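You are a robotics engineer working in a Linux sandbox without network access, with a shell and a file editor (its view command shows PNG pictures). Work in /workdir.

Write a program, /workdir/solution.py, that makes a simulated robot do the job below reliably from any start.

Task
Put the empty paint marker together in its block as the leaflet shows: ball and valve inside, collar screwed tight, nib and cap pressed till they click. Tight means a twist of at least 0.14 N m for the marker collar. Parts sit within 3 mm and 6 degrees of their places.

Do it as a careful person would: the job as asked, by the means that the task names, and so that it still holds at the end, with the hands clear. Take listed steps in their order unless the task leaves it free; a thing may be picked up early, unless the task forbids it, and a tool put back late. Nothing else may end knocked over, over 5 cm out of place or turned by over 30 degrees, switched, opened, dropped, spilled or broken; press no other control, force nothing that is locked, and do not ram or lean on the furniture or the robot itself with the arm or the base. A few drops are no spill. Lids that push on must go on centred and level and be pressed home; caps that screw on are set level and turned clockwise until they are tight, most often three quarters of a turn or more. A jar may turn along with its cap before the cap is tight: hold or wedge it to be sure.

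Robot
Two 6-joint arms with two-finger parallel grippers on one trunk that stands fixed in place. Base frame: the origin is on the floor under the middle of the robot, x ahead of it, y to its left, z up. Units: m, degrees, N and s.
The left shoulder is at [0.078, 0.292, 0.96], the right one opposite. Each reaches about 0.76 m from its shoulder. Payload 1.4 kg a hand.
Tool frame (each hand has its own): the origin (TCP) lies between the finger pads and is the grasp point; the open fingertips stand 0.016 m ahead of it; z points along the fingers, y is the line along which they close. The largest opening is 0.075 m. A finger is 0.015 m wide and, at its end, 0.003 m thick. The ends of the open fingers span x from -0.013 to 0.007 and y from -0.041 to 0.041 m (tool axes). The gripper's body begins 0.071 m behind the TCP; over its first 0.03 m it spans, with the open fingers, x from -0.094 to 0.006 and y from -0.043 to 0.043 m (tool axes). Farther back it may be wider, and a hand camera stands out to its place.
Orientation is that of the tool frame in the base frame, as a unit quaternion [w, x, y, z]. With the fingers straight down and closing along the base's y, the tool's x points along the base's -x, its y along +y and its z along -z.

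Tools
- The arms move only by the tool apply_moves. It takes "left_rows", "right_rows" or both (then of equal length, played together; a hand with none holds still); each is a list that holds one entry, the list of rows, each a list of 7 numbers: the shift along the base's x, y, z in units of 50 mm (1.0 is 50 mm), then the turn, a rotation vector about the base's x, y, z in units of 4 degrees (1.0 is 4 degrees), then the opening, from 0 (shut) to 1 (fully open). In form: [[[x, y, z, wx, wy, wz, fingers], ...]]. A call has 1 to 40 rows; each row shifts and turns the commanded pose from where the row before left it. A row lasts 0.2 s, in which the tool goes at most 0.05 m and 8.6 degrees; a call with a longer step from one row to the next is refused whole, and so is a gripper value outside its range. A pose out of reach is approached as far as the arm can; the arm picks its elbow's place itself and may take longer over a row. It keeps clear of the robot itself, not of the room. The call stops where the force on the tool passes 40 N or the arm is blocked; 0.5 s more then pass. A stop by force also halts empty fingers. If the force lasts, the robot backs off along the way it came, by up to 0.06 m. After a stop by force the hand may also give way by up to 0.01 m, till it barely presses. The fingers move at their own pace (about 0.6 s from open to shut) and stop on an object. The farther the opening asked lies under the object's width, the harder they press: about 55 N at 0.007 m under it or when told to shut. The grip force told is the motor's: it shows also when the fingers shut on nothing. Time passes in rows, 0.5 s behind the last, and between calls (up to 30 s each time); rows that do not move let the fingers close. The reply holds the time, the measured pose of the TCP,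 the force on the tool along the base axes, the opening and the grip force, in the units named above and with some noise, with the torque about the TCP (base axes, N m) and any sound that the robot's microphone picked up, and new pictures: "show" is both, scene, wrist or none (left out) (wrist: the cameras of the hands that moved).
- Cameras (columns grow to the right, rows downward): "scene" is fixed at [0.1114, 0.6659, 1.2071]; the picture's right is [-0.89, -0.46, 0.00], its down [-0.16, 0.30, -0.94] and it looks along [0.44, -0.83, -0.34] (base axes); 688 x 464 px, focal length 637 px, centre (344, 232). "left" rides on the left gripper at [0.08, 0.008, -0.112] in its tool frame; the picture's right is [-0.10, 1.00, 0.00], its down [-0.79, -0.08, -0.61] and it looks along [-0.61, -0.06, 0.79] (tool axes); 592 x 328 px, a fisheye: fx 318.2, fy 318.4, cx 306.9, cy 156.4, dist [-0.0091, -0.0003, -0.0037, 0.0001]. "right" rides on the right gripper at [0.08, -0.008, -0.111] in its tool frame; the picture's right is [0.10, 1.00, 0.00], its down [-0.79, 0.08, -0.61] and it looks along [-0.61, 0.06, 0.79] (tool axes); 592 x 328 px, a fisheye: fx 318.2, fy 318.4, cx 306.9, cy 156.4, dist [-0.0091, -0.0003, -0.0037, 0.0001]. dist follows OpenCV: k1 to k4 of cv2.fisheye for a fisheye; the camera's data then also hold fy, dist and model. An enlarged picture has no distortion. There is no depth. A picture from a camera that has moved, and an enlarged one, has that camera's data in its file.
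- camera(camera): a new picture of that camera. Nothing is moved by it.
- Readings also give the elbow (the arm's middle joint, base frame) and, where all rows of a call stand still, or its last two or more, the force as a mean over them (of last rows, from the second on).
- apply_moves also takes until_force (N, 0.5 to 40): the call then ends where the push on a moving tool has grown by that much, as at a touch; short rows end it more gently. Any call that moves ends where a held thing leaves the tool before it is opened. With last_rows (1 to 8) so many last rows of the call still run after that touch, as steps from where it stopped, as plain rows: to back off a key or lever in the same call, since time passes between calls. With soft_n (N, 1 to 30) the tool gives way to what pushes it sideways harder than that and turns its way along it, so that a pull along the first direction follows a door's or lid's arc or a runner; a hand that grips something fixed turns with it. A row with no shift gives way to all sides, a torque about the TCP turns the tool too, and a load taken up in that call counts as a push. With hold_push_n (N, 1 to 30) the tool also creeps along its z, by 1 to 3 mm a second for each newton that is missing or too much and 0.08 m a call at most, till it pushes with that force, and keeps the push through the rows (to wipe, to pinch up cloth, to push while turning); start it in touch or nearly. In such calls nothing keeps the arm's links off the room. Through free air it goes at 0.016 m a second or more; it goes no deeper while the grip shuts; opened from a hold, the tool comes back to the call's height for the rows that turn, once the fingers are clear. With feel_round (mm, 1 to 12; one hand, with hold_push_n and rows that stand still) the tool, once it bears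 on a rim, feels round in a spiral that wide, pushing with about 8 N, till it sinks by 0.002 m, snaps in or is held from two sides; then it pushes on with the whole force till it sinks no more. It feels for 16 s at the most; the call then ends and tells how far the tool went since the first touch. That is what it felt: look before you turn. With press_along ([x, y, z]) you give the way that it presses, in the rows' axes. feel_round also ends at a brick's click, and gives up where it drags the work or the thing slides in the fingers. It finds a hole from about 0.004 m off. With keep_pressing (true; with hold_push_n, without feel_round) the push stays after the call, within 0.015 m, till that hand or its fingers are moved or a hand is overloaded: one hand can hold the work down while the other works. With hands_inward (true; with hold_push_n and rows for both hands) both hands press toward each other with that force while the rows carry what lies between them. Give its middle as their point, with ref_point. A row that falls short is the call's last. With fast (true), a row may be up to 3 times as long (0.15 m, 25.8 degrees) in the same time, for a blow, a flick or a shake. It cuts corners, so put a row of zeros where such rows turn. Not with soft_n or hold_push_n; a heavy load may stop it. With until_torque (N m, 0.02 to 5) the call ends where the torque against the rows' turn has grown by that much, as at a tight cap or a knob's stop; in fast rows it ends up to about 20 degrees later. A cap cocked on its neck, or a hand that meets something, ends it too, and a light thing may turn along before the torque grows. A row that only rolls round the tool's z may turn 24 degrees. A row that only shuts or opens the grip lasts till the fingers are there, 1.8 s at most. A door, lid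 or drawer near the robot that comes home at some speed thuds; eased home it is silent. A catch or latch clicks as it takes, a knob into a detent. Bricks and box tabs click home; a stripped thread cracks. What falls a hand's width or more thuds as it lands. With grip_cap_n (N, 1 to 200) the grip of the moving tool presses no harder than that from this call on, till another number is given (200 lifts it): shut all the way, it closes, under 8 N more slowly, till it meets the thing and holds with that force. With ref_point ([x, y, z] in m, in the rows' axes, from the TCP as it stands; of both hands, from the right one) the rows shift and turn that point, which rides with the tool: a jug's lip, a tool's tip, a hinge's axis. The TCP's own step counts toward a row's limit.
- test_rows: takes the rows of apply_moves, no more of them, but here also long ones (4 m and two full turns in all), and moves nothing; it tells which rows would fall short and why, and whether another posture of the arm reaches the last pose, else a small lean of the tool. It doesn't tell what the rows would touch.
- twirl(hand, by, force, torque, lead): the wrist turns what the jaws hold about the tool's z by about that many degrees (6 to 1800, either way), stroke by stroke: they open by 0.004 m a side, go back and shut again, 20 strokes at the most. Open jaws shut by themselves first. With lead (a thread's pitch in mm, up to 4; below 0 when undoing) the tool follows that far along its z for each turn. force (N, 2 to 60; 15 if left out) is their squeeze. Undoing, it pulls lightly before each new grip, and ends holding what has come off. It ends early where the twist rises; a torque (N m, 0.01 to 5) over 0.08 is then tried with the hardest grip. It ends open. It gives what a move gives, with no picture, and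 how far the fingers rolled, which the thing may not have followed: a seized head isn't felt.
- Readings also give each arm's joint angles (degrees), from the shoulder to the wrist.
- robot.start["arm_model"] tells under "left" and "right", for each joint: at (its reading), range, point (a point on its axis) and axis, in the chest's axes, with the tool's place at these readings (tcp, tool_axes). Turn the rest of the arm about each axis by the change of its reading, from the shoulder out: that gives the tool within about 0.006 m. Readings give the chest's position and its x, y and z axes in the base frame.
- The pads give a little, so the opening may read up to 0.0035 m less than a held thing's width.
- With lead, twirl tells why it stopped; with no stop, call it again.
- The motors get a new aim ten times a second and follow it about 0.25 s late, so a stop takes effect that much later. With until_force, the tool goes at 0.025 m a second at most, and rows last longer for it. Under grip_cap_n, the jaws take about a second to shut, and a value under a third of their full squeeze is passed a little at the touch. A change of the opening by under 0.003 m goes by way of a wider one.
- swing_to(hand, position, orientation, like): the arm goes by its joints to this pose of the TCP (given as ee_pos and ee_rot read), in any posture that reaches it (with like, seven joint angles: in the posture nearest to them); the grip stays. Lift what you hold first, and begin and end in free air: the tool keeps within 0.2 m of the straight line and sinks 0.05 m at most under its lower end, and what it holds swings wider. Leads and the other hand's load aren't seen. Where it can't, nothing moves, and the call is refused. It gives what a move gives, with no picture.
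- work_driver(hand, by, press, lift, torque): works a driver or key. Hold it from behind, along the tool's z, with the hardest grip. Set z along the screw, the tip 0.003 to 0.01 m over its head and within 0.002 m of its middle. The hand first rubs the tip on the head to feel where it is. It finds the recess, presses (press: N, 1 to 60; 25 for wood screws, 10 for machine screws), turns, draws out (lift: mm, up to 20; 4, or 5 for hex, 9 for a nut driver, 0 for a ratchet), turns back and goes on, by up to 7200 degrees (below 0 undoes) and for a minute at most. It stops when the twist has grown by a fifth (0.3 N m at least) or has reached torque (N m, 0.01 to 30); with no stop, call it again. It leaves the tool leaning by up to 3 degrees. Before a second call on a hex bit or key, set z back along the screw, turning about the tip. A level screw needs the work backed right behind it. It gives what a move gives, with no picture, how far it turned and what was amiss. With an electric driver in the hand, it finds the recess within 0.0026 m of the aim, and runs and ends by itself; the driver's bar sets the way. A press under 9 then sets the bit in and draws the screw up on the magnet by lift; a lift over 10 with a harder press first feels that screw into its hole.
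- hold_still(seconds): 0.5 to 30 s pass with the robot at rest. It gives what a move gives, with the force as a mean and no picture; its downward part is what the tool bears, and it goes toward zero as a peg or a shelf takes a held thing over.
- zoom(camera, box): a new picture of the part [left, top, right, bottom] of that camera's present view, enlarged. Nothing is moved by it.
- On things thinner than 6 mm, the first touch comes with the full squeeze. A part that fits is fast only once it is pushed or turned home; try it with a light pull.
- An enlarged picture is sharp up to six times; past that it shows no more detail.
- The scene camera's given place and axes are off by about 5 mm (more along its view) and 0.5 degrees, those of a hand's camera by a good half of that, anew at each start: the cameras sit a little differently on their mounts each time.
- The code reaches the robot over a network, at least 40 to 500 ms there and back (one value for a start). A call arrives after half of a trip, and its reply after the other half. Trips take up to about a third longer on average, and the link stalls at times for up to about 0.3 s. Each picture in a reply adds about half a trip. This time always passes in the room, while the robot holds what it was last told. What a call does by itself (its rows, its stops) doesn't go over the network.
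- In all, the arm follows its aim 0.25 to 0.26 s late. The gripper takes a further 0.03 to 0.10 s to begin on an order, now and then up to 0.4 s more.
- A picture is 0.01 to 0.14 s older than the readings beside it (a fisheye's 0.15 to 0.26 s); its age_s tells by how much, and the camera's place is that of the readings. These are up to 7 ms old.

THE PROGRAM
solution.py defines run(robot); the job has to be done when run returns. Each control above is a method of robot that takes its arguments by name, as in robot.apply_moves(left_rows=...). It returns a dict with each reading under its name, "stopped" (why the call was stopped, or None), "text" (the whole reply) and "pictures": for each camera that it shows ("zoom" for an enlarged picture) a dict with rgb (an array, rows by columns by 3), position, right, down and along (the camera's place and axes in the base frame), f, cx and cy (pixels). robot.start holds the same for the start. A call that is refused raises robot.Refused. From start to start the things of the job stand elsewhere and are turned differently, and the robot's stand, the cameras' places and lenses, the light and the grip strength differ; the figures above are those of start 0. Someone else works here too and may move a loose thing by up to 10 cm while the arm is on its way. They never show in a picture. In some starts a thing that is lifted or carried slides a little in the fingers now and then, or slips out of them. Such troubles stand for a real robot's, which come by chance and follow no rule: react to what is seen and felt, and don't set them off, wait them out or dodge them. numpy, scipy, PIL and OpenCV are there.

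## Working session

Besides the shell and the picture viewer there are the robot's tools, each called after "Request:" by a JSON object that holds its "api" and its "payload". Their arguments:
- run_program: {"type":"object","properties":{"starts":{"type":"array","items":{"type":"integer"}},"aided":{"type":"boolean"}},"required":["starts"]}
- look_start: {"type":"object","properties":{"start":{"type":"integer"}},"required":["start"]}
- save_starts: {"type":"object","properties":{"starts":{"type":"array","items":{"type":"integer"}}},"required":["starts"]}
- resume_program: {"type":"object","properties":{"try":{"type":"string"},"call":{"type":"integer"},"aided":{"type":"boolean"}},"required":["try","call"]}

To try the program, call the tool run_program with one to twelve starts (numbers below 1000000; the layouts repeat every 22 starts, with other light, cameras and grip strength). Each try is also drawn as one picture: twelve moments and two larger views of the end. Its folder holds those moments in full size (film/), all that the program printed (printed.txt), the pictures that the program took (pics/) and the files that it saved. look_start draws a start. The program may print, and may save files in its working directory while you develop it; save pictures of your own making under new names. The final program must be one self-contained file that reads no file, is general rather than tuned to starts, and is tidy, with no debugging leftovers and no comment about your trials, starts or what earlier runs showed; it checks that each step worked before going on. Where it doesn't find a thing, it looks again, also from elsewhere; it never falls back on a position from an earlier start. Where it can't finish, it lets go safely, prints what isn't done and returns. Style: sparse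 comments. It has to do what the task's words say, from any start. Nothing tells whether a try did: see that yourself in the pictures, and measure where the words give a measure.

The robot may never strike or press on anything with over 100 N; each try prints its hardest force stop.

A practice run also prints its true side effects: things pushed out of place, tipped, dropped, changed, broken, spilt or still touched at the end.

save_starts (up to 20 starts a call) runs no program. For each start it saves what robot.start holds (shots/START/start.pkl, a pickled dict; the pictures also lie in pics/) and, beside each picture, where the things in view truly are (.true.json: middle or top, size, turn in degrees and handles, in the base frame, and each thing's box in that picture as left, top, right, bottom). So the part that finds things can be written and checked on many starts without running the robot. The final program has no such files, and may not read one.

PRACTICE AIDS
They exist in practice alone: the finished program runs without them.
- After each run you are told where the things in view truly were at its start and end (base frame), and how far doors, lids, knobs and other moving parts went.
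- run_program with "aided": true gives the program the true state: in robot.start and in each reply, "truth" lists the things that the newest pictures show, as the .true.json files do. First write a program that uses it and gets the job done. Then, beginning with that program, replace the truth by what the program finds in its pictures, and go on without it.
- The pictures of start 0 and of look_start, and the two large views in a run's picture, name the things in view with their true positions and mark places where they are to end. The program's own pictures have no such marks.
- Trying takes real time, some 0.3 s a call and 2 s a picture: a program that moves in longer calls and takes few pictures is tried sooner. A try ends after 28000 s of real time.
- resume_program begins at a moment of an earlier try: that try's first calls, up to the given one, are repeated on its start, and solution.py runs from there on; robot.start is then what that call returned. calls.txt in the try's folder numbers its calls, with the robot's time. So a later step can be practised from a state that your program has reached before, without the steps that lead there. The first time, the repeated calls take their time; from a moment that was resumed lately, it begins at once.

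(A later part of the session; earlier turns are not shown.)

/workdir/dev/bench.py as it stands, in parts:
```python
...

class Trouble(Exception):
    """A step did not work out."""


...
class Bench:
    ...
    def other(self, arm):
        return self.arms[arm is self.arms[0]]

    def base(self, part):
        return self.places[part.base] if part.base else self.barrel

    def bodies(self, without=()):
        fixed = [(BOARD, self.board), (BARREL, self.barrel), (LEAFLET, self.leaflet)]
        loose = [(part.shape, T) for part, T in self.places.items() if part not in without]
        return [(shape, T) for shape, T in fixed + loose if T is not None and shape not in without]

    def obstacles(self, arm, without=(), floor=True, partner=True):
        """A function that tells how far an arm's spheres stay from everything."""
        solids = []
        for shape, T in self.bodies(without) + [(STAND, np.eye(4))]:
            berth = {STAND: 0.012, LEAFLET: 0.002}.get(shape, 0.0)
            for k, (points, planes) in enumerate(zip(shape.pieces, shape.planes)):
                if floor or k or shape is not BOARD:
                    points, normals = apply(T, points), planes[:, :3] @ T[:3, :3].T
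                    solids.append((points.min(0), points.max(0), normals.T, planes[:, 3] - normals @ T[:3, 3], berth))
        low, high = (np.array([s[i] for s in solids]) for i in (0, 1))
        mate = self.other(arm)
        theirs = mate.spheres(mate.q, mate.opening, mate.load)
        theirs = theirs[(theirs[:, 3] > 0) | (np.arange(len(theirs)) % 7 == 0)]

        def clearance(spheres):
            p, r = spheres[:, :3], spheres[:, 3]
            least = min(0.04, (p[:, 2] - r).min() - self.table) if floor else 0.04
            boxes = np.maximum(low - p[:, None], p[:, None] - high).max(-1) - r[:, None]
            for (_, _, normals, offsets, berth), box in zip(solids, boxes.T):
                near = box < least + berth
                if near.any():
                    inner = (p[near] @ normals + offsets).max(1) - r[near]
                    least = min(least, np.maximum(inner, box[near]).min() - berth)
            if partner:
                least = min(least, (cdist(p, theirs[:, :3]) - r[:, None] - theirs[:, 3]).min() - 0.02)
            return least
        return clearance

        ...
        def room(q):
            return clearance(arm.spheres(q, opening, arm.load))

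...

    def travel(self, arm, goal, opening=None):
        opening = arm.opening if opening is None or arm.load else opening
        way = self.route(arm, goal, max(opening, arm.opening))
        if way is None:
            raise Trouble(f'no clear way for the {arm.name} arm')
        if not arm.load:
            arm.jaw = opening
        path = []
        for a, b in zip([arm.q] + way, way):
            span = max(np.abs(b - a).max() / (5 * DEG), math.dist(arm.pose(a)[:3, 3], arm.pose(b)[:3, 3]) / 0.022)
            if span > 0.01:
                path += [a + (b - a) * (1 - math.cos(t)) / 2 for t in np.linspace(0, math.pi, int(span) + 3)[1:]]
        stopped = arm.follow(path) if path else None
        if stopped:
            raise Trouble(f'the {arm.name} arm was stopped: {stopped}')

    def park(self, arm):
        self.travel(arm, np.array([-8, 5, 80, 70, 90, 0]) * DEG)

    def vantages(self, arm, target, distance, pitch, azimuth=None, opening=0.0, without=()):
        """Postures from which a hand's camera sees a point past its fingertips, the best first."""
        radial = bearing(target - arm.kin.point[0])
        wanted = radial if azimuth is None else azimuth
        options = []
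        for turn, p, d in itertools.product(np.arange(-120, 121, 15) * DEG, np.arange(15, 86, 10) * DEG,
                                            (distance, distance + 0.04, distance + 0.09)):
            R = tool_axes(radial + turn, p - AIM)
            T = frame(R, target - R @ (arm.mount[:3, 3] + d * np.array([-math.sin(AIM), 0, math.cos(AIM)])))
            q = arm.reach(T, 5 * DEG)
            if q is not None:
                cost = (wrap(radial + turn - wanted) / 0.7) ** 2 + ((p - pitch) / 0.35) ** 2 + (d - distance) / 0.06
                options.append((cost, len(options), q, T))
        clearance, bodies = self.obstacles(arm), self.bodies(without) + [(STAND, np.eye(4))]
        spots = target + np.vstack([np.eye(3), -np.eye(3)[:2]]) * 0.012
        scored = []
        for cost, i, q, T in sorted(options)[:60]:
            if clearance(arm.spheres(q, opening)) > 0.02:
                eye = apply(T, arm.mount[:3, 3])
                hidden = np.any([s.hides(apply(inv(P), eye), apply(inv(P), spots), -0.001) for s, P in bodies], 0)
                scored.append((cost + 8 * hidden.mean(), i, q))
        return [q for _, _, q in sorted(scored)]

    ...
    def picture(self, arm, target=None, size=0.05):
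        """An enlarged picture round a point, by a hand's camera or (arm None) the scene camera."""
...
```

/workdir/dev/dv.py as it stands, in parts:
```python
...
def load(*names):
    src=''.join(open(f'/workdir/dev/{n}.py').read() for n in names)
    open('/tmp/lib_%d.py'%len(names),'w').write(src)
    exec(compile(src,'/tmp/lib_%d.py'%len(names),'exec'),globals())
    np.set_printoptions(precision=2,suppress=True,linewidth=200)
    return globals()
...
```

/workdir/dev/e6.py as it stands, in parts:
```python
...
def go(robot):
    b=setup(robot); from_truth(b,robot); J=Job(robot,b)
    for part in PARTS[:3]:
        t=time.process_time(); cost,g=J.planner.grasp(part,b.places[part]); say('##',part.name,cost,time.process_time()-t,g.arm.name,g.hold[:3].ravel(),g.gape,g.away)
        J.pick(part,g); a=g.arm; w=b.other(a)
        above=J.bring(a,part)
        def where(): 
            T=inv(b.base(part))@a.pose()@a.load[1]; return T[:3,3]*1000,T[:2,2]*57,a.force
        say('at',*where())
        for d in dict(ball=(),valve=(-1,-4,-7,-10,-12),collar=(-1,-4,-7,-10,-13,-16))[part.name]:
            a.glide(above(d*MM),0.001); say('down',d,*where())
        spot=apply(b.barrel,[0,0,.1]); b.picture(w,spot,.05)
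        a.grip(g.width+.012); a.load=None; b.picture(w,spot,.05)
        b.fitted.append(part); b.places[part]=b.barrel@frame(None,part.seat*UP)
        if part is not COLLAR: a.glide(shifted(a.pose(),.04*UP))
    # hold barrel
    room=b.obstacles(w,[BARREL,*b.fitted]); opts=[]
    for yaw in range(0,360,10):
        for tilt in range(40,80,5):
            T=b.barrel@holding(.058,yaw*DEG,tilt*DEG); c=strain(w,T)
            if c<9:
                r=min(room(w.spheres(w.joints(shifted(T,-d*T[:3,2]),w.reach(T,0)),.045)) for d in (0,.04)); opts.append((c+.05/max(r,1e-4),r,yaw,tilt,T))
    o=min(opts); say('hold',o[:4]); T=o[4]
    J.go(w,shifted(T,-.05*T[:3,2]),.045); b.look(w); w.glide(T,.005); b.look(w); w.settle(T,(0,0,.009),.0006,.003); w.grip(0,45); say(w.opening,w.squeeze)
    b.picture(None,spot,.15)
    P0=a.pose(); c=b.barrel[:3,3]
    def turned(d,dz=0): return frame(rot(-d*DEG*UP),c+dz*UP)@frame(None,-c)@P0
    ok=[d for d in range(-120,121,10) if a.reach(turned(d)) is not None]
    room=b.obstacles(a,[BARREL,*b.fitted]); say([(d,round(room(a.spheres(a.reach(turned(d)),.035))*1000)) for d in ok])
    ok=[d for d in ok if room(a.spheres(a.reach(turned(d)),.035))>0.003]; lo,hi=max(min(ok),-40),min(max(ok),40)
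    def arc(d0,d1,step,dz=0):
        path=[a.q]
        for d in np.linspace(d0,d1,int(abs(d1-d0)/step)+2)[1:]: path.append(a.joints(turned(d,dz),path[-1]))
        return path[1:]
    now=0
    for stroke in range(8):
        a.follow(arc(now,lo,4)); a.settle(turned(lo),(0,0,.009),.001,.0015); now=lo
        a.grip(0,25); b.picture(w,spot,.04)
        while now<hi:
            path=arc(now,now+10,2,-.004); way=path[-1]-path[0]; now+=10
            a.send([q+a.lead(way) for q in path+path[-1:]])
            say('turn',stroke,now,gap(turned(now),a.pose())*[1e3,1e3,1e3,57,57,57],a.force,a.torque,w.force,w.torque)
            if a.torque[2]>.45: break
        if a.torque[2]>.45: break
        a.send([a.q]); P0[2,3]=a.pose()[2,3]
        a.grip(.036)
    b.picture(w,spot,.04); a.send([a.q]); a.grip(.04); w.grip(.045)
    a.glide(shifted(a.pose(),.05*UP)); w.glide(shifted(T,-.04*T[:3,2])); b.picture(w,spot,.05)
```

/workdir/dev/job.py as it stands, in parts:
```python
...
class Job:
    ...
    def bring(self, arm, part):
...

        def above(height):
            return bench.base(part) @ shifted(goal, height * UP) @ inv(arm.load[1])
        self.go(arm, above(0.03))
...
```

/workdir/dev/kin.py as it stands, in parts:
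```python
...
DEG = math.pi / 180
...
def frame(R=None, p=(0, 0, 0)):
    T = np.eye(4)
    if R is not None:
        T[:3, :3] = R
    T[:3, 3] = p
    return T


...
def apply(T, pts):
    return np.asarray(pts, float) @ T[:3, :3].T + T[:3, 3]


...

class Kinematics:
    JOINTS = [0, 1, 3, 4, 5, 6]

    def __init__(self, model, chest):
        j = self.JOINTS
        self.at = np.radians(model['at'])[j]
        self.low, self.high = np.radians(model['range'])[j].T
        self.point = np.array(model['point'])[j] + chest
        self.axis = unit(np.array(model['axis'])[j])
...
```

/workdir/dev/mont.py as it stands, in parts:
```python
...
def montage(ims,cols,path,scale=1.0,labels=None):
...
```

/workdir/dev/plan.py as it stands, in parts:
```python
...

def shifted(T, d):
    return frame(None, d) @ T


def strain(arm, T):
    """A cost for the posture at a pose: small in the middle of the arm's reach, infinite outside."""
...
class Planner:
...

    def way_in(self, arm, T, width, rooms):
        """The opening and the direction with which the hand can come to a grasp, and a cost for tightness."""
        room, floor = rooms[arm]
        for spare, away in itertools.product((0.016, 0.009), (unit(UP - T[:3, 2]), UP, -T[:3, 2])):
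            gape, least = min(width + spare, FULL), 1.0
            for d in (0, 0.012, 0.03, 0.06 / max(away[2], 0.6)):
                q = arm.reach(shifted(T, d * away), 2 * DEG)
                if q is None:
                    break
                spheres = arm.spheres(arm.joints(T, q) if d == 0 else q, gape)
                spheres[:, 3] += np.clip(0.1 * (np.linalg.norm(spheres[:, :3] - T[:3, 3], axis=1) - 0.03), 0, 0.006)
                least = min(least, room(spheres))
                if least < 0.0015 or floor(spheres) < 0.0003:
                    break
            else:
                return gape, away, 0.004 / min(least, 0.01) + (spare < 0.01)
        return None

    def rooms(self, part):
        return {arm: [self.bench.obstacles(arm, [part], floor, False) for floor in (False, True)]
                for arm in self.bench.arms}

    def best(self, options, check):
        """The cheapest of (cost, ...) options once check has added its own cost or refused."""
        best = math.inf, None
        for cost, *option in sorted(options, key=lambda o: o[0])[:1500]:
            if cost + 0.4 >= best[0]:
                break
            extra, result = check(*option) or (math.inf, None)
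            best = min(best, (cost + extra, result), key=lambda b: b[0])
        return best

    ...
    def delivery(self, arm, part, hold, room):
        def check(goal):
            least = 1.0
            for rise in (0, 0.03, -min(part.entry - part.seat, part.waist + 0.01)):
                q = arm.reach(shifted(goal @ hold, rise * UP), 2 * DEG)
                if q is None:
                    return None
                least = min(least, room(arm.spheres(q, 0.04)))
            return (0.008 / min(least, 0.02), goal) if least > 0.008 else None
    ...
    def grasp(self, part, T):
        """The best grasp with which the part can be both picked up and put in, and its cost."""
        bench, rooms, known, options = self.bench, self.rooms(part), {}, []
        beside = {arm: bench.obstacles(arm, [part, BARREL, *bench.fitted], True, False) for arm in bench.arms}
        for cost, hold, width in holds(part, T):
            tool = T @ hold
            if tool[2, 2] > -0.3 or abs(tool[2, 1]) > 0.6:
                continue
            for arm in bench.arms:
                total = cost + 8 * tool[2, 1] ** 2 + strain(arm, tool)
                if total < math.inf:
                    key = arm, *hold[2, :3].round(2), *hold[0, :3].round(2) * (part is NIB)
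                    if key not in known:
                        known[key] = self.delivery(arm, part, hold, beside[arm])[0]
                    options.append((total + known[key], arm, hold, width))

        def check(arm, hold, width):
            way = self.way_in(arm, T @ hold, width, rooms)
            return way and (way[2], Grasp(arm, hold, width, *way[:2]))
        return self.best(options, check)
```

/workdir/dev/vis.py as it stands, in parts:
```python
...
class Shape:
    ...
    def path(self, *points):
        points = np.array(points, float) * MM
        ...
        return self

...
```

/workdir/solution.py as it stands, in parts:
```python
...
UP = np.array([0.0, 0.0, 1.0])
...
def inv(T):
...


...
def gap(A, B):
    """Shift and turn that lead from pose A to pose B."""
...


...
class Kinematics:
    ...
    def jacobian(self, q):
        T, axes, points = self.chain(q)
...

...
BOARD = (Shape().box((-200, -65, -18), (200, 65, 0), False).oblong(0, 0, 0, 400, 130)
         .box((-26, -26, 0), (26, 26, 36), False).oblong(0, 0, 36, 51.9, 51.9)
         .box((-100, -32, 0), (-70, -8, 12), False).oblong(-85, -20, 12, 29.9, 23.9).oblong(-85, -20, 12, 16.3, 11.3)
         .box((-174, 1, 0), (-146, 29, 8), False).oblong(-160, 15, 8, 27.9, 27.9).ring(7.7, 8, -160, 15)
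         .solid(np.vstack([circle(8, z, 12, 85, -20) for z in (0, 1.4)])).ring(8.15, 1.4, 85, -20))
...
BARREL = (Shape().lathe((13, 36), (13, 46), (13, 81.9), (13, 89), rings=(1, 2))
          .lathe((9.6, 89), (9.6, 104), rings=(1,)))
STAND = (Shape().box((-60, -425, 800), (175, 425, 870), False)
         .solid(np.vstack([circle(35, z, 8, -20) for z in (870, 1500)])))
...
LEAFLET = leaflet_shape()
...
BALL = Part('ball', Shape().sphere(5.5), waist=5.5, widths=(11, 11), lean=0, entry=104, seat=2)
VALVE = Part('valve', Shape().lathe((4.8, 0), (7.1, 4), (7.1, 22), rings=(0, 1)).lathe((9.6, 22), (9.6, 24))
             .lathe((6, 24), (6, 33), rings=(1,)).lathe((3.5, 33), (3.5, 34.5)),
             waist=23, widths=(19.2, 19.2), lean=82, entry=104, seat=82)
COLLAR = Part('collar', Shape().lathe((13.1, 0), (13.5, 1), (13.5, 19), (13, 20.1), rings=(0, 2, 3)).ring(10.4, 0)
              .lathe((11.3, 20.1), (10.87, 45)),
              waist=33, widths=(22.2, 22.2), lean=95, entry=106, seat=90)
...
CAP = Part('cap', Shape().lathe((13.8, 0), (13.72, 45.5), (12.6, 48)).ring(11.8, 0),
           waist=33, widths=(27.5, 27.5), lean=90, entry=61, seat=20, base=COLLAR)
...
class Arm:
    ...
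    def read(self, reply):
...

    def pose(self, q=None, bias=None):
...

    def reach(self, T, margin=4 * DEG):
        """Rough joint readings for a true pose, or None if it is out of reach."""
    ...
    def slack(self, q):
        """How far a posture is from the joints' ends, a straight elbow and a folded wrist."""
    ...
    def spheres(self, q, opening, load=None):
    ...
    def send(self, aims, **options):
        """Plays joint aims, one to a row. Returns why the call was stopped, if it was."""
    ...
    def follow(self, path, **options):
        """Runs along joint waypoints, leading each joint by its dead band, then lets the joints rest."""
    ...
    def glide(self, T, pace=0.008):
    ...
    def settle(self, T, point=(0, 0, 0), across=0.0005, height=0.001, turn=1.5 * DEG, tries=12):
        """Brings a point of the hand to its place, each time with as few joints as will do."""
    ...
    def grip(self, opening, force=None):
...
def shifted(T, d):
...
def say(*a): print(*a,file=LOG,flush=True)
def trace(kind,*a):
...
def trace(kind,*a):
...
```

```bash
cd /workdir && cat runs/012_start0/log.txt
```

```text
board 0.866839816576269 leaflet 0.7772051810500478
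fingers True
anchor True
reg left [0.95] [176.] [ -2.1   -0.07   1.25 -11.45  -4.92   1.88]
reg left [0.9] [156.] [-1.02 -0.13 -4.53  7.41  3.95 -1.14]
fingers True
anchor True
reg right [0.82] [195.] [-1.94 -1.17 -0.87 -3.39  1.77  0.63]
reg right [0.89] [127.] [ 0.26  2.26  0.04  0.29 -0.58  2.45]
reg right [0.85] [193.] [-0.04 -2.16  0.43 -3.37 -1.3  -3.26]
## ball 2.2852554378267436 3.183217557 left [ 0.05 -1.   -0.03  0.   -0.86 -0.06  0.5  -0.01 -0.5   0.   -0.87  0.02] 0.027 [-0.25  0.07  0.97]
reg left [0.88] [232.] [ 0.39 -0.02  1.65 -6.11 -0.95  2.41]
fit 1 recheck [ 0.47 -0.1  -0.13  0.    0.    0.  ] [0.81] [32.]
fit 2 recheck [ 0.19 -0.1   0.06  0.    0.   -0.  ] [0.83] [32.]
settled 12 [-0.43  1.56 -1.15  9.06 -2.22  3.7 ]
gripped ball 0.0097 10.0
fit 3 barrel [ 0.07  0.09  0.5   0.02 -0.09 -0.  ] [0.77 0.76] [150. 184.]
fit 4 held [-0.03 -1.57 -0.33  0.   -0.   -0.  ] [0.98 0.  ] [11.  0.]
fit 5 barrel [ 0.03 -0.05  0.07 -0.17  0.04 -0.  ] [0.76 0.77] [147. 179.]
fit 6 held [ 0.18 -0.11 -0.12  0.    0.    0.  ] [0.96 0.  ] [11.  0.]
settled 6 [-0.25  0.35  0.4  -1.33 -4.47  9.48]
at [  0.35   0.25 105.6 ] [0.07 0.26] [ 2.6 -0.8  0. ]
## valve 1.2091947662768612 0.5202895210000005 left [-0.38  0.87  0.32 -0.    0.66  0.5  -0.56  0.01 -0.64  0.   -0.77  0.03] 0.035199999999999995 [-0.34  0.05  0.94]
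fit 7 recheck [ 0.23  0.07  0.39  0.18 -0.18 -1.09] [0.79] [232.]
fit 8 recheck [ 0.94 -0.26 -0.33 -0.15 -0.24 -5.87] [0.75] [220.]
settled 2 [ 0.55  0.39  0.77  5.55 -6.9   4.9 ]
gripped valve 0.0175 31.1
fit 9 barrel [-0.21 -0.37 -0.23 -0.04  0.18  0.  ] [0.79 0.74] [136. 205.]
fit 10 held [-0.48  0.72  0.24  0.76 -0.21 -0.  ] [0.77 0.3 ] [153.  48.]
fit 11 barrel [ 0.02  0.01 -0.    0.01 -0.01 -0.  ] [0.79 0.75] [136. 200.]
fit 12 held [-0.73 -0.54 -0.16 -0.21  0.1   0.  ] [0.78 0.3 ] [151.  53.]
settled 1 [-0.38  0.09  0.21  0.42 -2.51 -2.24]
at [  0.09   0.38 105.79] [-0.03  0.14] [-0.2 -1.  -0.3]
down -1 [ -0.26   0.96 103.27] [-0.07 -0.12] [ 0.7 -0.3 -0.1]
down -4 [-0.47 -0.87 97.57] [ 0.03 -0.02] [-0.5  0.   0.4]
down -7 [-0.37 -0.77 97.62] [-0.03 -0.02] [-0.8  0.   0.5]
down -10 [ 0.03  0.6  94.26] [-0.11 -0.13] [-2.5  0.7 -0.9]
down -12 [ 0.15  0.27 92.61] [-0.15 -0.2 ] [-1.7  1.2 -1. ]
## collar 1.1292078311227116 0.6636055830000007 left [ 0.54  0.71 -0.45  0.    0.54 -0.71 -0.45  0.   -0.64  0.   -0.77  0.04] 0.0382 [-0.32  0.12  0.94]
fit 13 recheck [-0.33  0.07  0.22  0.33  0.31 -0.02] [0.84] [318.]
fit 14 recheck [ 0.08  0.03  0.1  -0.04 -0.25 -5.43] [0.85] [309.]
settled 0 [ 0.03 -0.11 -0.01  1.19  2.49 -2.29]
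gripped collar 0.021 30.7
fit 15 barrel [ 0.15  0.76 -0.41 -0.27  0.16 -0.  ] [0.72 0.78] [ 92. 183.]
fit 16 held [-0.46 -0.18  0.17 -0.01 -0.01  0.  ] [0.86 0.66] [204. 124.]
fit 17 barrel [-0.05 -0.15  0.25  0.35 -0.16  0.  ] [0.73 0.77] [103. 184.]
fit 18 held [-0.43  0.03 -0.08  0.13  0.14 -0.  ] [0.85 0.63] [198. 136.]
settled 0 [-0.19  0.28 -0.49  1.88 -0.75  0.62]
at [  0.28   0.19 108.49] [-0.11  0.04] [-1.6  0.5 -0.1]
down -1 [  0.93   1.02 106.06] [-0.15 -0.25] [-1.3  0.6 -0.5]
down -4 [  2.     2.78 106.34] [-0.42 -0.67] [-0.2 -1.2  1.5]
down -7 [  3.88   4.12 106.27] [-0.63 -1.13] [-1.7  0.6  1.8]
down -10 [  3.09   5.03 106.21] [-0.73 -1.23] [-1.6 -0.9  3.5]
down -13 [  4.29   6.82 105.9 ] [-0.96 -1.73] [ 0.1 -1.2  4.7]
down -16 [  4.91   7.88 105.23] [-1.16 -2.02] [-0.6  0.8  4.9]
hold (np.float64(500.0486266739003), np.float64(-0.010163469041074603), 120, 70)
```

```bash
cd /workdir && cat > dev/show.py <<'EOF'
import sys,glob,cv2,numpy as np
sys.path.insert(0,'dev'); from mont import montage
d=glob.glob('runs/'+sys.argv[1]+'*')[0] if not sys.argv[1].count('_') else 'runs/'+sys.argv[1]
P=sorted(glob.glob(d+'/pics/*.png')); ims=[];lab=[]
import json
for k in sys.argv[3:]:
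    if k[0]=='f':
        f=glob.glob(d+'/f%03d_*.jpg'%int(k[1:]))[0]; im=cv2.imread(f)[...,::-1]
        for i in range(0,im.shape[1],592): ims.append(im[:,i:i+592]); lab.append(f.split('/')[-1])
    elif k[0]=='m':
        f=sorted(glob.glob(d+'/film/*'))[int(k[1:])]; ims.append(cv2.imread(f)[...,::-1]); lab.append(f.split('/')[-1])
    else:
        f=P[int(k)]; im=cv2.imread(f)[...,::-1]; im=(255*(im/255.)**.7).astype(np.uint8)
        if json.load(open(f[:-3]+'json'))['down'][2]>0: im=im[::-1,::-1]
        ims.append(im); lab.append(f.split('/')[-1])
S=int(sys.argv[2]); ims=[cv2.resize(np.ascontiguousarray(i),None,fx=S/max(i.shape),fy=S/max(i.shape),interpolation=cv2.INTER_AREA) for i in ims]
montage(ims,min(len(ims),1600//S),'dev/m1.png',1,lab)
EOF
rm dev/m1.png; python dev/show.py 012 400 f6 f12 f18 -2 -1
python - <<'EOF'
import pickle,numpy as np
np.set_printoptions(precision=2,suppress=True,linewidth=200)
S=pickle.load(open('/workdir/runs/012_start0/sent.pkl','rb'))
for h in('left','right'):
    D=np.array([a-q for n,q,a,f,t,J in S if n==h]);T=np.array([-J.T@np.r_[f,t] for n,q,a,f,t,J in S if n==h])
    for j in range(6):
        p=np.polyfit(D[:,j],T[:,j],1); print(h,j,p,(np.polyval(p,D[:,j])-T[:,j]).std(),D[:,j].std()*57,T[:,j].std())
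D=np.array([a-q for n,q,a,f,t,J in S]);T=np.array([-J.T@np.r_[f,t] for n,q,a,f,t,J in S])
print(np.c_[D*57.3,T][-12:])
EOF
```

```text
left 0 [39.72 -0.14] 0.2639714287687379 0.09311188917963088 0.2718284432477281
left 1 [49.03  0.17] 0.49612567032624166 0.28863459097706956 0.5547722265275298
left 2 [43.18 -0.06] 0.4356908723663944 0.40439420993712255 0.5326274966292023
left 3 [-2.43 -0.03] 0.32688316535201 0.2936229863076449 0.3271223674685223
left 4 [-2.2   0.03] 0.08857019042035012 0.20021319503288731 0.08890683378340855
left 5 [ 3.45 -0.01] 0.0332470472278948 0.14252250735589236 0.03434900800764505
right 0 [-37.91   0.1 ] 0.15207408023959626 0.16281115850300276 0.1866909984286034
right 1 [-13.26  -0.16] 0.3025962121248931 0.26033111058272995 0.30859791092421096
right 2 [44.73 -0.08] 0.42798776696264773 0.31145937395070256 0.4928484773648007
right 3 [-20.44  -0.18] 0.2909371180757414 0.229266848263525 0.3023282758958206
right 4 [14.46 -0.02] 0.05930062535204857 0.14978231053609156 0.07043570583792744
right 5 [-3.  0.] 0.031284516224490466 0.17660175361203623 0.03263295348240531
[[ 0.2   0.48 -0.58  0.16 -0.03  0.09 -0.32 -0.15 -0.46 -0.25  0.11  0.  ]
 [-0.09 -0.21  0.83 -0.86 -0.16 -0.19 -0.21  0.42  0.05 -0.13  0.08 -0.04]
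 [ 0.06 -0.05  0.34 -0.53 -0.08  0.12  0.29  0.21 -0.07 -0.13 -0.09 -0.  ]
 [ 0.05 -0.28  0.34 -0.43 -0.13  0.05  0.09  0.16  0.21  0.08 -0.04  0.01]
 [-0.04  0.01 -0.14 -0.13 -0.28 -0.02 -0.14 -0.1  -0.42 -0.32  0.04 -0.04]
 [ 0.03 -0.    0.07 -0.17 -0.02 -0.   -0.07 -0.3  -0.51 -0.32  0.07 -0.01]
 [ 0.04  0.14  0.34 -0.03  0.06  0.   -0.62  0.81  0.63  0.24  0.17 -0.07]
 [-0.08  0.27  0.61  0.15  0.01 -0.02 -0.15  0.87  0.2  -0.16  0.05 -0.01]
 [ 0.06  0.43  1.04 -0.22  0.08 -0.02 -0.87  1.78  0.98  0.17  0.25 -0.06]
 [ 0.02  0.59  1.18  0.12  0.05 -0.   -0.6   2.45  1.78  0.59  0.17 -0.01]
 [ 0.02  0.85  1.27  0.22  0.06 -0.07  0.29  2.53  1.52  0.35 -0.11 -0.  ]
 [ 0.04  0.84  1.27  0.21  0.06 -0.07 -0.07  1.2   0.9   0.36 -0.03  0.  ]]
```

View /workdir/dev/m1.png

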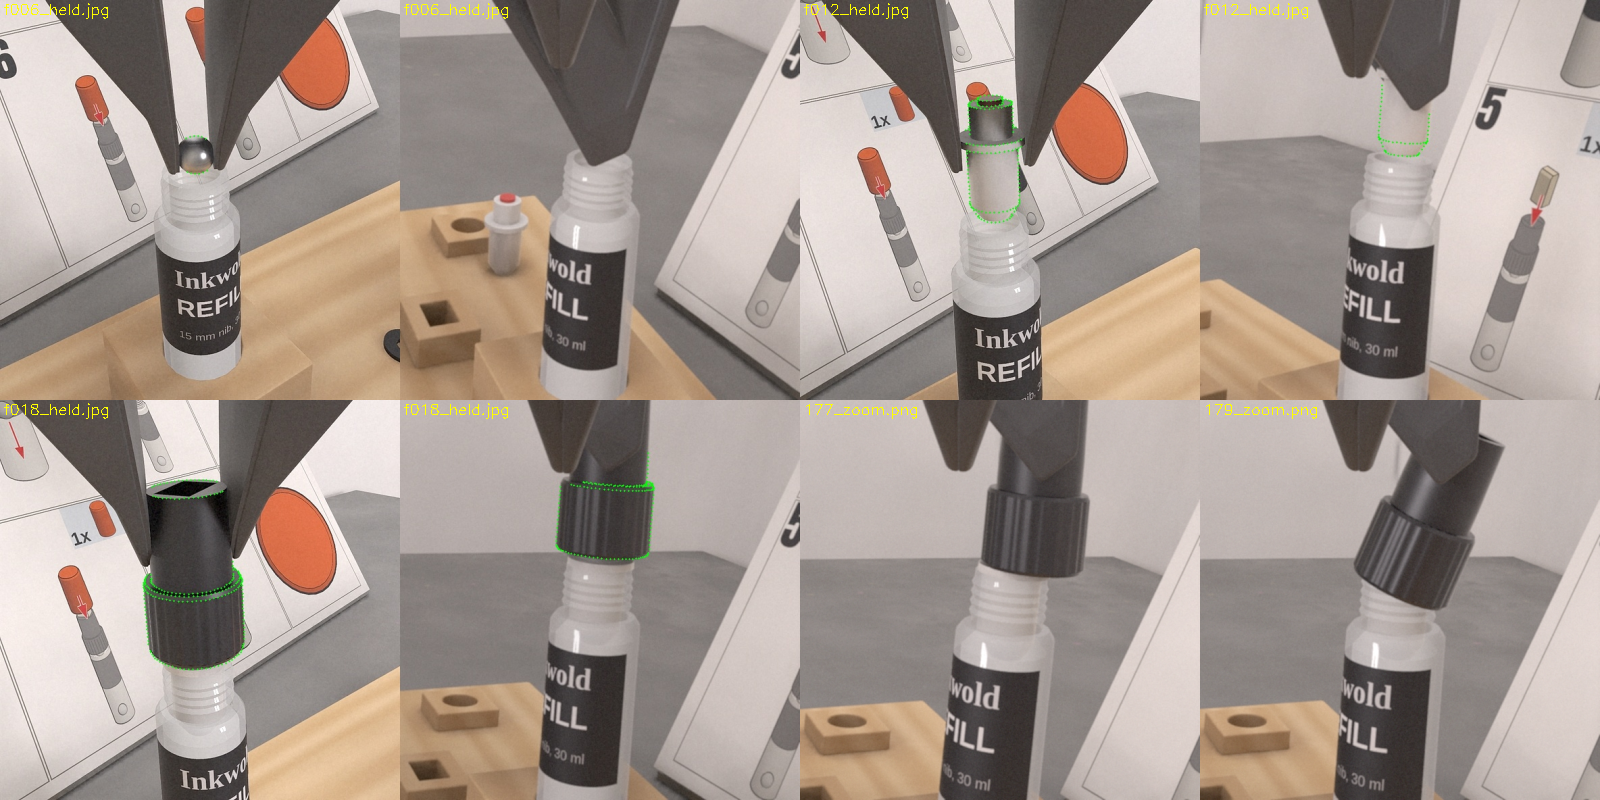

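```bash
cd /workdir && python - <<'EOF'
s=open('dev/bench.py').read()
s=s.replace("floor=True, partner=True):","floor=True, partner=0.02):").replace("theirs[:, 3]).min() - 0.02)","theirs[:, 3]).min() - partner)")
s=s.replace("np.arange(len(theirs)) % 7 == 0","np.arange(len(theirs)) % 3 == 0")
open('dev/bench.py','w').write(s)
s=open('dev/job.py').read()
s=s.replace("""        def above(height):
            return bench.base(part) @ shifted(goal, height * UP) @ inv(arm.load[1])""","""        def above(height, aside=(0, 0)):
            return bench.base(part) @ shifted(goal, (*aside, height)) @ inv(arm.load[1])""")
s+='''
    def foot(self, arm):
        """Where the held part's foot is, from the place at which it enters."""
        part, hold = arm.load
        return (inv(self.bench.base(part)) @ arm.pose() @ hold)[:3, 3] - part.entry * UP

    def lower(self, arm, above, depth, patience=14):
        """Lets the held part down in short steps, feeling about where it catches. Returns how deep it got."""
        trim, stalls, deepest = np.zeros(2), 0, self.foot(arm)[2]
        while stalls < (patience if deepest > -0.003 else 4) and deepest > 0.001 - depth:
            now = self.foot(arm)
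            if stalls:
                seek = 0.0004 * math.sqrt(max(stalls - 3, 0)) * np.array([math.cos(2.4 * stalls), math.sin(2.4 * stalls)])
                trim = np.clip(trim + 0.7 * (seek - now[:2]), -0.003, 0.003)
            arm.glide(above(max(min(now[2], deepest + 0.001) - 0.003, -depth - 0.001), trim), 0.001)
            now = self.foot(arm)
            trace('note', 'lower', stalls, now * 1000, trim * 1000, arm.force)
            stalls += 1
            if now[2] < deepest - 0.001:
                trim, stalls, deepest = np.zeros(2), 0, now[2]
        return -self.foot(arm)[2]
'''
open('dev/job.py','w').write(s)
s=open('dev/e6.py').read()
a=s.index("        for d in dict(ball"); b=s.index("        spot=apply")
s=s[:a]+"        if part is not BALL: J.lower(a,above,.012 if part is VALVE else .018)\n"+s[b:]
s=s.replace("        a.grip(g.width+.012); a.load=None; b.picture(w,spot,.05)\n","        if part is not COLLAR: a.grip(g.width+.012)\n        a.load=None; b.picture(w,spot,.05)\n")
s=s.replace("room=b.obstacles(w,[BARREL,*b.fitted])","room=b.obstacles(w,[BARREL,*b.fitted],True,.001)").replace("room=b.obstacles(a,[BARREL,*b.fitted])","room=b.obstacles(a,[BARREL,*b.fitted],True,.001)")
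s=s.replace("-.05*T[:3,2]),.045)","-.06*T[:3,2]),.045)")
s=s.replace("""        a.follow(arc(now,lo,4)); a.settle(turned(lo),(0,0,.009),.001,.0015); now=lo
""","""        if stroke: a.follow(arc(now,lo,4)); a.settle(turned(lo),(0,0,.009),.001,.0015); now=lo
""")
s=s.replace("""    b.picture(w,spot,.04); a.send([a.q]); a.grip(.04)""","""    b.picture(w,spot,.04); a.send([a.q]); K=np.array([80,80,80,20,10,10.]); q=a.q; rng=np.random.default_rng(0); say('ident',len(SENT))
    for k in range(24):
        F=np.r_[rng.uniform(-3,3,2),-rng.uniform(3,18),rng.uniform(-.2,.2,2),0]
        a.send([q+a.kin.jacobian(q)[1].T@F/K]*3); say('F',F,a.force,a.torque,gap(a.pose(q),a.pose())*[1e3,1e3,1e3,57,57,57])
    a.send([q]*2); a.grip(.04)""")
open('dev/e6.py','w').write(s)
EOF
cat dev/{kin,vis,shapes,find,arm,bench,plan,job,dbg,e6}.py > solution.py
```

```text
(no output)
```

Request:
{"api": "run_program", "payload": {"starts": [0], "aided": true}}

```text
start 0: the program crashed; ended at 255 s after 161 calls; force stops 0; side effects: jm collar is still touched; picture: runs/013_start0/film.png
truly, at the start (base frame, m): mixing ball middle [0.538, 0.167, 0.763], turned -108.0 degrees; marker valve middle [0.582, 0.169, 0.775], turned 52.0 degrees; marker collar middle [0.481, 0.163, 0.762], turned 114.0 degrees; felt nib middle [0.498, 0.032, 0.775], turned -74.0 degrees; jumbo marker cap middle [0.53, -0.098, 0.782], turned -72.0 degrees; empty marker barrel middle [0.56, 0.04, 0.81], turned -90.0 degrees; marker filling board middle [0.56, 0.04, 0.767], turned -90.0 degrees
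truly, at the end (base frame, m): marker valve middle [0.561, 0.039, 0.857], turned 38.0 degrees; marker collar middle [0.56, 0.04, 0.878], turned 111.0 degrees; felt nib middle [0.498, 0.032, 0.775], turned -74.0 degrees; jumbo marker cap middle [0.59, -0.115, 0.782], turned -73.0 degrees; empty marker barrel middle [0.561, 0.039, 0.81], turned -90.0 degrees; marker filling board middle [0.56, 0.04, 0.767], turned -90.0 degrees; paint marker leaflet middle [0.784, -0.032, 0.873], turned -80.0 degrees
Traceback (most recent call last):
  File "solution.py", line 1204, in run
    try: go(robot)
         ~~^^^^^^^
  File "solution.py", line 1229, in go
    J.go(w,shifted(T,-.06*T[:3,2]),.045); b.look(w); w.glide(T,.005); b.look(w); w.settle(T,(0,0,.009),.0006,.003); w.grip(0,45); say(w.opening,w.squeeze)
    ~~~~^^^^^^^^^^^^^^^^^^^^^^^^^^^^^^^^
  File "solution.py", line 1068, in go
    self.bench.travel(arm, arm.joints(T, q), opening)
    ~~~~~~~~~~~~~~~~~^^^^^^^^^^^^^^^^^^^^^^^^^^^^^^^^
  File "solution.py", line 803, in travel
    raise Trouble(f'no clear way for the {arm.name} arm')
<run_path>.Trouble: no clear way for the right arm
```

```bash
cd /workdir && sed -n '/## valve/,$p' runs/013_start0/log.txt | grep -v '^fit\|^reg'
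```

```text
## valve 1.2245521866606581 0.6309632060000006 left [-0.38  0.87  0.32 -0.    0.66  0.5  -0.56  0.01 -0.64  0.   -0.77  0.03] 0.035199999999999995 [-0.34  0.05  0.94]
settled 2 [ 0.61  0.18 -0.54 -0.82 -0.15  0.99]
gripped valve 0.0175 31.1
settled 4 [ 0.31 -0.23 -0.42  1.7  13.5  -4.2 ]
at [ -0.23  -0.31 106.42] [-0.09 -0.77] [-0.4  0.9  0. ]
lower 0 [-0.05 -0.25 -0.88] [0. 0.] [0.4 0.9 0.6]
lower 0 [ 1.69  0.49 -2.84] [0. 0.] [-0.5 -0.1  0. ]
lower 0 [ 0.52  0.48 -6.69] [0. 0.] [-1.7  0.7 -1.5]
lower 0 [  0.7   -0.39 -11.86] [0. 0.] [-1.7  1.6 -0.6]
## collar 1.1276211093270119 0.5282390970000002 left [ 0.58  0.71 -0.41  0.    0.58 -0.71 -0.41  0.   -0.57  0.   -0.82  0.04] 0.0382 [-0.28  0.11  0.95]
settled 1 [ 0.6   0.35  0.54 -8.91 -5.02 -3.17]
gripped collar 0.021 31.3
settled 4 [ -0.3   -0.22  -0.43 -16.92   8.7   -7.95]
at [ -0.23   0.3  108.42] [ 0.97 -0.48] [-0.2 -0.2  0.2]
lower 0 [1.42 0.65 0.12] [0. 0.] [-1.7  1.4 -0.5]
lower 0 [ 2.77  1.22 -1.56] [0. 0.] [0.1 0.1 1.2]
lower 0 [ 1.7   1.08 -1.87] [0. 0.] [ 0.  -0.3  1.7]
lower 1 [ 1.35  1.2  -1.79] [-1.19 -0.75] [ 0.3 -0.3  0.8]
lower 2 [ 0.25 -1.54 -1.76] [-2.14 -1.59] [0.3 0.6 0.1]
lower 3 [-0.74 -0.86 -1.88] [-2.31 -0.51] [-0.4  0.   0.5]
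lower 4 [-0.11  0.07 -2.2 ] [-2.07  0.04] [-1.4  0.   0. ]
lower 5 [-0.77 -0.64 -7.98] [-1.66 -0.22] [-1.5  1.1 -0.5]
lower 0 [ 0.45 -0.74 -8.18] [0. 0.] [-4.1  1.9 -1.6]
lower 1 [ 0.66 -0.23 -8.42] [-0.31  0.52] [-3.8  1.2  0.7]
lower 2 [-0.15  0.13 -8.39] [-0.77  0.67] [-2.   0.6  0.9]
lower 3 [-0.09  0.24 -8.43] [-0.67  0.59] [-1.7  0.4  2.1]
hold (np.float64(7.160435489806714), np.float64(0.007169834488871318), 100, 75)
```

```bash
cd /workdir && python - <<'EOF'
s=open('dev/bench.py').read()
a=s.index("    def obstacles("); b=s.index("    def travel(")
s=s[:a]+'''    def obstacles(self, arm, without=(), partner=True):
        """A function that tells how far an arm's spheres stay from things, from the surfaces and from the other arm."""
        solids = []
        for shape, T in self.bodies(without) + [(STAND, np.eye(4))]:
            berth = {STAND: 0.012, LEAFLET: 0.002}.get(shape, 0.0)
            for k, (points, planes) in enumerate(zip(shape.pieces, shape.planes)):
                points, normals = apply(T, points), planes[:, :3] @ T[:3, :3].T
                solids.append((points.min(0), points.max(0), normals.T, planes[:, 3] - normals @ T[:3, 3], berth,
                               int(shape is BOARD and k == 0)))
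        low, high = (np.array([s[i] for s in solids]) for i in (0, 1))
        mate = self.other(arm)
        theirs = mate.spheres(mate.q, mate.opening, mate.load)
        theirs = theirs[(theirs[:, 3] > 0) | (np.arange(len(theirs)) % 3 == 0)]

        def clearance(spheres):
            p, r = spheres[:, :3], spheres[:, 3]
            least = np.array([0.04, min(0.06, (p[:, 2] - r).min() - self.table), 0.1])
            boxes = np.maximum(low - p[:, None], p[:, None] - high).max(-1) - r[:, None]
            for (_, _, normals, offsets, berth, k), box in zip(solids, boxes.T):
                near = box < least[k] + berth
                if near.any():
                    inner = (p[near] @ normals + offsets).max(1) - r[near]
                    least[k] = min(least[k], np.maximum(inner, box[near]).min() - berth)
            if partner:
                least[2] = (cdist(p, theirs[:, :3]) - r[:, None] - theirs[:, 3]).min()
            return least
        return clearance

    def route(self, arm, goal, opening):
        """Joint waypoints of a way to a posture that keeps its distance from everything, or None."""
        clearance = self.obstacles(arm)
        ends = [(q, clearance(arm.spheres(q, opening, arm.load))) for q in (arm.q, goal)]

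        def clear(q):
            need = np.min([BERTH] + [room + 0.03 * np.abs(q - end).max() for end, room in ends], 0)
            return arm.slack(q) > 0 and (clearance(arm.spheres(q, opening, arm.load)) > 0.9 * need - 0.001).all()

        def stretch(a, b):
            steps = np.linspace(a, b, int(np.abs(a - b).max() / (2.5 * DEG)) + 2)
            n = sum(1 for _ in itertools.takewhile(clear, steps[1:]))
            return steps[n], n == len(steps) - 1

        def hints():
            yield from (goal, arm.q)
            for lift, back in ((0.04, 0), (0, 0.05), (0.08, 0.03), (0.03, 0.1), (0.15, 0.05)):
                for q, _ in ends:
                    T = arm.pose(q)
                    yield arm.reach(shifted(T, lift * UP - back * T[:3, 2]))
            rng = np.random.default_rng(1)
            for _ in range(300):
                yield rng.dirichlet([0.5] * 3) @ [arm.q, goal, HOME] + rng.normal(size=6) * [12, 12, 18, 20, 20, 20] * DEG

        trees = [[arm.q]], [[goal]]
        for i, q in enumerate(hints()):
            if q is None:
                continue
            for tree in (trees[i % 2], trees[1 - i % 2]):
                branch = min(tree, key=lambda way: np.abs(way[-1] - q).sum())
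                q, joined = stretch(branch[-1], q)
                tree.append(branch + [q])
            if joined:
                way, short = trees[0][-1] + trees[1][-1][-2::-1], []
                while len(way) > 1:
                    way = way[next(k for k in range(len(way) - 1, 0, -1) if k == 1 or stretch(way[0], way[k])[1]):]
                    short.append(way[0])
                return short
        return None

'''+s[b:]
s=s.replace("self.travel(arm, np.array([-8, 5, 80, 70, 90, 0]) * DEG)","if np.abs(arm.q - HOME).max() > 3 * DEG:\n            self.travel(arm, HOME)")
s=s.replace("class Trouble(","HOME = np.array([-8, 5, 80, 70, 90, 0]) * DEG\nBERTH = np.array([0.02, 0.058, 0.035])\n\n\nclass Trouble(")
s=s.replace("if clearance(arm.spheres(q, opening)) > 0.02:","if (clearance(arm.spheres(q, opening)) > BERTH).all():")
open('dev/bench.py','w').write(s)
s=open('dev/plan.py').read()
sh='''def shifted(T, d):
    return frame(None, d) @ T


'''
s=s.replace(sh,'')
k=open('dev/kin.py').read(); open('dev/kin.py','w').write(k.replace("class Kinematics:",sh+"class Kinematics:"))
s=s.replace("width, rooms):","width, room):").replace("        room, floor = rooms[arm]\n","")
s=s.replace("""                least = min(least, room(spheres))
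                if least < 0.0015 or floor(spheres) < 0.0003:""","""                things, floor, _ = room(spheres)
                least = min(least, things)
                if things < 0.0015 or floor < 0.0003:""")
a=s.index("    def rooms("); b=s.index("    def best(")
s=s[:a]+s[b:]
s=s.replace("least = min(least, room(arm.spheres(q, 0.04)))","least = min(least, *room(arm.spheres(q, 0.04)))")
s=s.replace("bench, rooms, known, options = self.bench, self.rooms(part), {}, []","bench, known, options = self.bench, {}, []\n        rooms = {arm: bench.obstacles(arm, [part], False) for arm in bench.arms}")
s=s.replace("True, False)","False)").replace("width, rooms)","width, rooms[arm])")
open('dev/plan.py','w').write(s)
s=open('dev/job.py').read(); s=s.replace("True, False)","False)"); open('dev/job.py','w').write(s)
s=open('dev/e6.py').read()
s=s.replace("room=b.obstacles(w,[BARREL,*b.fitted],True,.001)","room=lambda s,f=b.obstacles(w,[BARREL,*b.fitted]):f(s).min()").replace("room=b.obstacles(a,[BARREL,*b.fitted],True,.001)","room=lambda s,f=b.obstacles(a,[BARREL,*b.fitted]):f(s).min()")
s=s.replace("    # hold barrel\n","    b.places[CAP]=shifted(b.places[CAP],(.06,-.017,0))\n").replace("range(8)","range(16)")
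open('dev/e6.py','w').write(s)
EOF
cat dev/{kin,vis,shapes,find,arm,bench,plan,job,dbg,e6}.py > solution.py
```

```text
(no output)
```

Request:
{"api": "run_program", "payload": {"starts": [0], "aided": true}}

```text
start 0: the program ran to its end; ended at 322 s after 211 calls; force stops 0; side effects: none; picture: runs/014_start0/film.png
truly, at the start (base frame, m): mixing ball middle [0.538, 0.167, 0.763], turned -108.0 degrees; marker valve middle [0.582, 0.169, 0.775], turned 52.0 degrees; marker collar middle [0.481, 0.163, 0.762], turned 114.0 degrees; felt nib middle [0.498, 0.032, 0.775], turned -74.0 degrees; jumbo marker cap middle [0.53, -0.098, 0.782], turned -72.0 degrees; empty marker barrel middle [0.56, 0.04, 0.81], turned -90.0 degrees; marker filling board middle [0.56, 0.04, 0.767], turned -90.0 degrees
truly, at the end (base frame, m): marker valve middle [0.56, 0.039, 0.857], turned 31.0 degrees; marker collar middle [0.56, 0.039, 0.878], turned 82.0 degrees; felt nib middle [0.498, 0.031, 0.775], turned -74.0 degrees; jumbo marker cap middle [0.53, -0.099, 0.782], turned -72.0 degrees; empty marker barrel middle [0.56, 0.039, 0.81], turned -92.0 degrees; marker filling board middle [0.56, 0.039, 0.767], turned -90.0 degrees; paint marker leaflet middle [0.784, -0.032, 0.873], turned -80.0 degrees
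```

```bash
cd /workdir && sed -n '/## collar/,$p' runs/014_start0/log.txt | grep -v '^fit\|^reg' | cut -c1-170
```

```text
## collar 1.1238708105780195 0.5510386409999999 left [ 0.58  0.71 -0.41  0.    0.58 -0.71 -0.41  0.   -0.57  0.   -0.82  0.04] 0.0382 [-0.28  0.11  0.95]
settled 4 [-0.2   0.59  0.73 -5.71  0.25 -1.08]
gripped collar 0.021 31.9
settled 12 [ -0.8   -0.61   0.8   -9.42  -4.77 -11.17]
at [ -0.62   0.8  107.2 ] [0.53 0.28] [ 2.7 -1.3  0.1]
lower 0 [-0.39  0.24 -6.25] [0. 0.] [ 2.  -1.3 -0.2]
lower 0 [-0.08  0.51 -7.85] [0. 0.] [ 0.1 -0.6  0.8]
lower 0 [-0.42  0.12 -7.83] [0. 0.] [-0.2  0.4  1.3]
lower 1 [-0.57  0.29 -8.03] [ 0.3  -0.09] [-1.   1.2  1. ]
lower 2 [-0.38  0.3  -8.03] [ 0.7  -0.29] [-1.1  0.7  0.8]
lower 3 [ 0.55  0.03 -8.11] [ 0.96 -0.5 ] [-3.6  1.4 -1.3]
hold (np.float64(6.685689521185342), np.float64(0.007692611604862839), 100, 75)
settled 4 [ 0.06 -0.58 -2.04  1.34 18.8   9.8 ]
0.0248 42.9
[(-50, -31), (-40, -48), (-30, -47), (-20, -31), (-10, -8), (0, 1), (10, 4), (20, 1), (30, 5), (40, 5)]
turn 0 10 [ 0.72  2.05  0.36 -0.25 -0.22  0.45] [-4.7  1.3  0.6] [0.05 0.17 0.07] [ 0.06 -0.03 -0.05] [ 0.    0.04 -0.02]
turn 0 20 [ 0.75  1.63 -0.13 -0.3  -0.21  0.68] [-5.   1.8  0.4] [0.01 0.   0.06] [ 0.06 -0.03 -0.05] [ 0.    0.04 -0.02]
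turn 0 30 [0.38 0.87 0.22 0.13 0.08 2.51] [-5.7  1.3 -0.3] [0.32 0.12 0.53] [ 0.06 -0.03 -0.05] [ 0.    0.04 -0.02]
ident 118
F [ 0.82 -1.38 -3.61 -0.19  0.13  0.  ] [0.44 0.45 0.89] [ 0.06 -0.06 -0.02] [-1.73 -2.58 -0.45 -0.08  0.23 -0.01]
F [  2.48   0.64 -13.94   0.02   0.17   0.  ] [-1.26 -0.06 10.9 ] [ 0.08  0.23 -0.01] [-0.37  1.64 -4.77  0.48  0.52  0.63]
F [  1.9   -2.98 -15.86  -0.19   0.09   0.  ] [-0.32  1.66 14.68] [ 0.26  0.25 -0.02] [-2.6  -2.86 -4.63  0.03  0.71  0.28]
F [ -1.95   2.18 -11.12  -0.08  -0.03   0.  ] [ 2.97 -1.22 13.71] [ 0.16  0.52 -0.06] [-0.57  1.41 -3.96  0.27  0.45  0.83]
F [ -2.83  -2.25 -13.06   0.06   0.05   0.  ] [ 4.58  1.27 14.88] [ 0.24  0.63 -0.04] [-3.41 -3.19 -4.01 -0.08  0.68  0.38]
F [ -0.7    2.98 -17.71   0.07   0.06   0.  ] [-3.85 -0.09 16.23] [-0.08  0.05 -0.03] [-1.02  2.37 -6.26  0.64  0.94  0.95]
F [ 1.13 -0.67 -5.03  0.09  0.01  0.  ] [-2.87  0.55  6.44] [0.12 0.08 0.1 ] [ 0.31  0.07 -2.27  0.07  0.42  0.71]
F [ -1.14  -0.08 -16.34   0.17  -0.06   0.  ] [-1.96  0.48 12.54] [0.01 0.17 0.01] [-1.61 -0.33 -5.15  0.48  0.81  0.57]
F [  0.43  -1.07 -11.91  -0.06  -0.04   0.  ] [-2.47  1.03 10.81] [0.13 0.11 0.07] [-1.45 -2.09 -3.87  0.17  0.63  0.45]
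F [  2.34  -1.64 -12.35  -0.17   0.13   0.  ] [-3.06  1.3  10.38] [0.19 0.12 0.12] [-0.95 -1.13 -3.93  0.08  0.7   0.6 ]
F [  1.72  -1.56 -16.15  -0.18  -0.07   0.  ] [ 1.39  0.2  17.33] [0.39 0.72 0.  ] [-1.29 -1.3  -4.87  0.06  0.72  0.79]
F [ -2.1   -0.3  -14.94  -0.11  -0.18   0.  ] [ 1.5   0.64 15.8 ] [ 0.25  0.37 -0.01] [-2.01 -2.11 -4.69  0.05  0.77  0.71]
F [-0.57 -1.81 -4.36  0.03 -0.08  0.  ] [0.5  0.82 6.27] [0.22 0.09 0.13] [-1.04 -2.88 -1.73 -0.37  0.5   0.66]
F [  1.03  -1.8  -17.13  -0.05  -0.16   0.  ] [-3.69  1.83 14.06] [0.19 0.01 0.11] [-1.59 -2.03 -4.97  0.18  0.73  0.66]
F [ 0.77  2.56 -9.61  0.18 -0.    0.  ] [-6.51  0.67  7.45] [-0.26 -0.07  0.03] [ 1.15  2.07 -3.91  0.42  0.67  1.08]
F [ -0.45   0.72 -17.93   0.18  -0.02   0.  ] [ 1.55 -0.73 19.03] [ 0.1   0.62 -0.04] [-0.37  0.95 -5.89  0.49  0.88  0.9 ]
F [  1.55  -0.02 -10.94   0.11  -0.03   0.  ] [-4.83  1.52  9.67] [-0.11  0.11  0.04] [ 0.69  0.59 -3.75  0.3   0.64  0.91]
F [  1.41   1.27 -16.98  -0.15   0.09   0.  ] [-4.72  0.37 13.98] [0.04 0.08 0.04] [ 0.56  1.69 -5.45  0.47  0.85  1.  ]
F [ 2.56  2.81 -3.22  0.15  0.19  0.  ] [-4.74 -0.75  4.09] [-0.1   0.02  0.01] [ 2.2   2.25 -2.43  0.3   0.46  1.15]
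F [  2.74  -2.11 -17.59   0.16   0.13   0.  ] [ 1.06  1.01 18.08] [ 0.19  0.64 -0.05] [-0.99 -1.88 -5.22  0.31  0.84  0.78]
F [ -0.12  -1.61 -15.03   0.17  -0.09   0.  ] [ 1.11  1.29 15.88] [0.13 0.45 0.01] [-1.15 -2.37 -4.76  0.28  0.8   0.73]
F [  0.23  -0.34 -16.97  -0.18   0.09   0.  ] [ 0.8   1.19 16.1 ] [ 0.18  0.27 -0.01] [-1.08 -1.57 -5.21  0.2   0.93  0.86]
F [  0.69  -2.83 -13.79  -0.19   0.1    0.  ] [-1.08  2.64 13.1 ] [0.27 0.21 0.07] [-1.42 -3.4  -4.31 -0.13  0.9   0.65]
F [ 0.08  2.57 -3.99  0.14 -0.17  0.  ] [ 3.02 -2.52  6.68] [-0.07  0.25  0.04] [ 1.89  2.08 -1.92  0.19  0.34  1.22]
```

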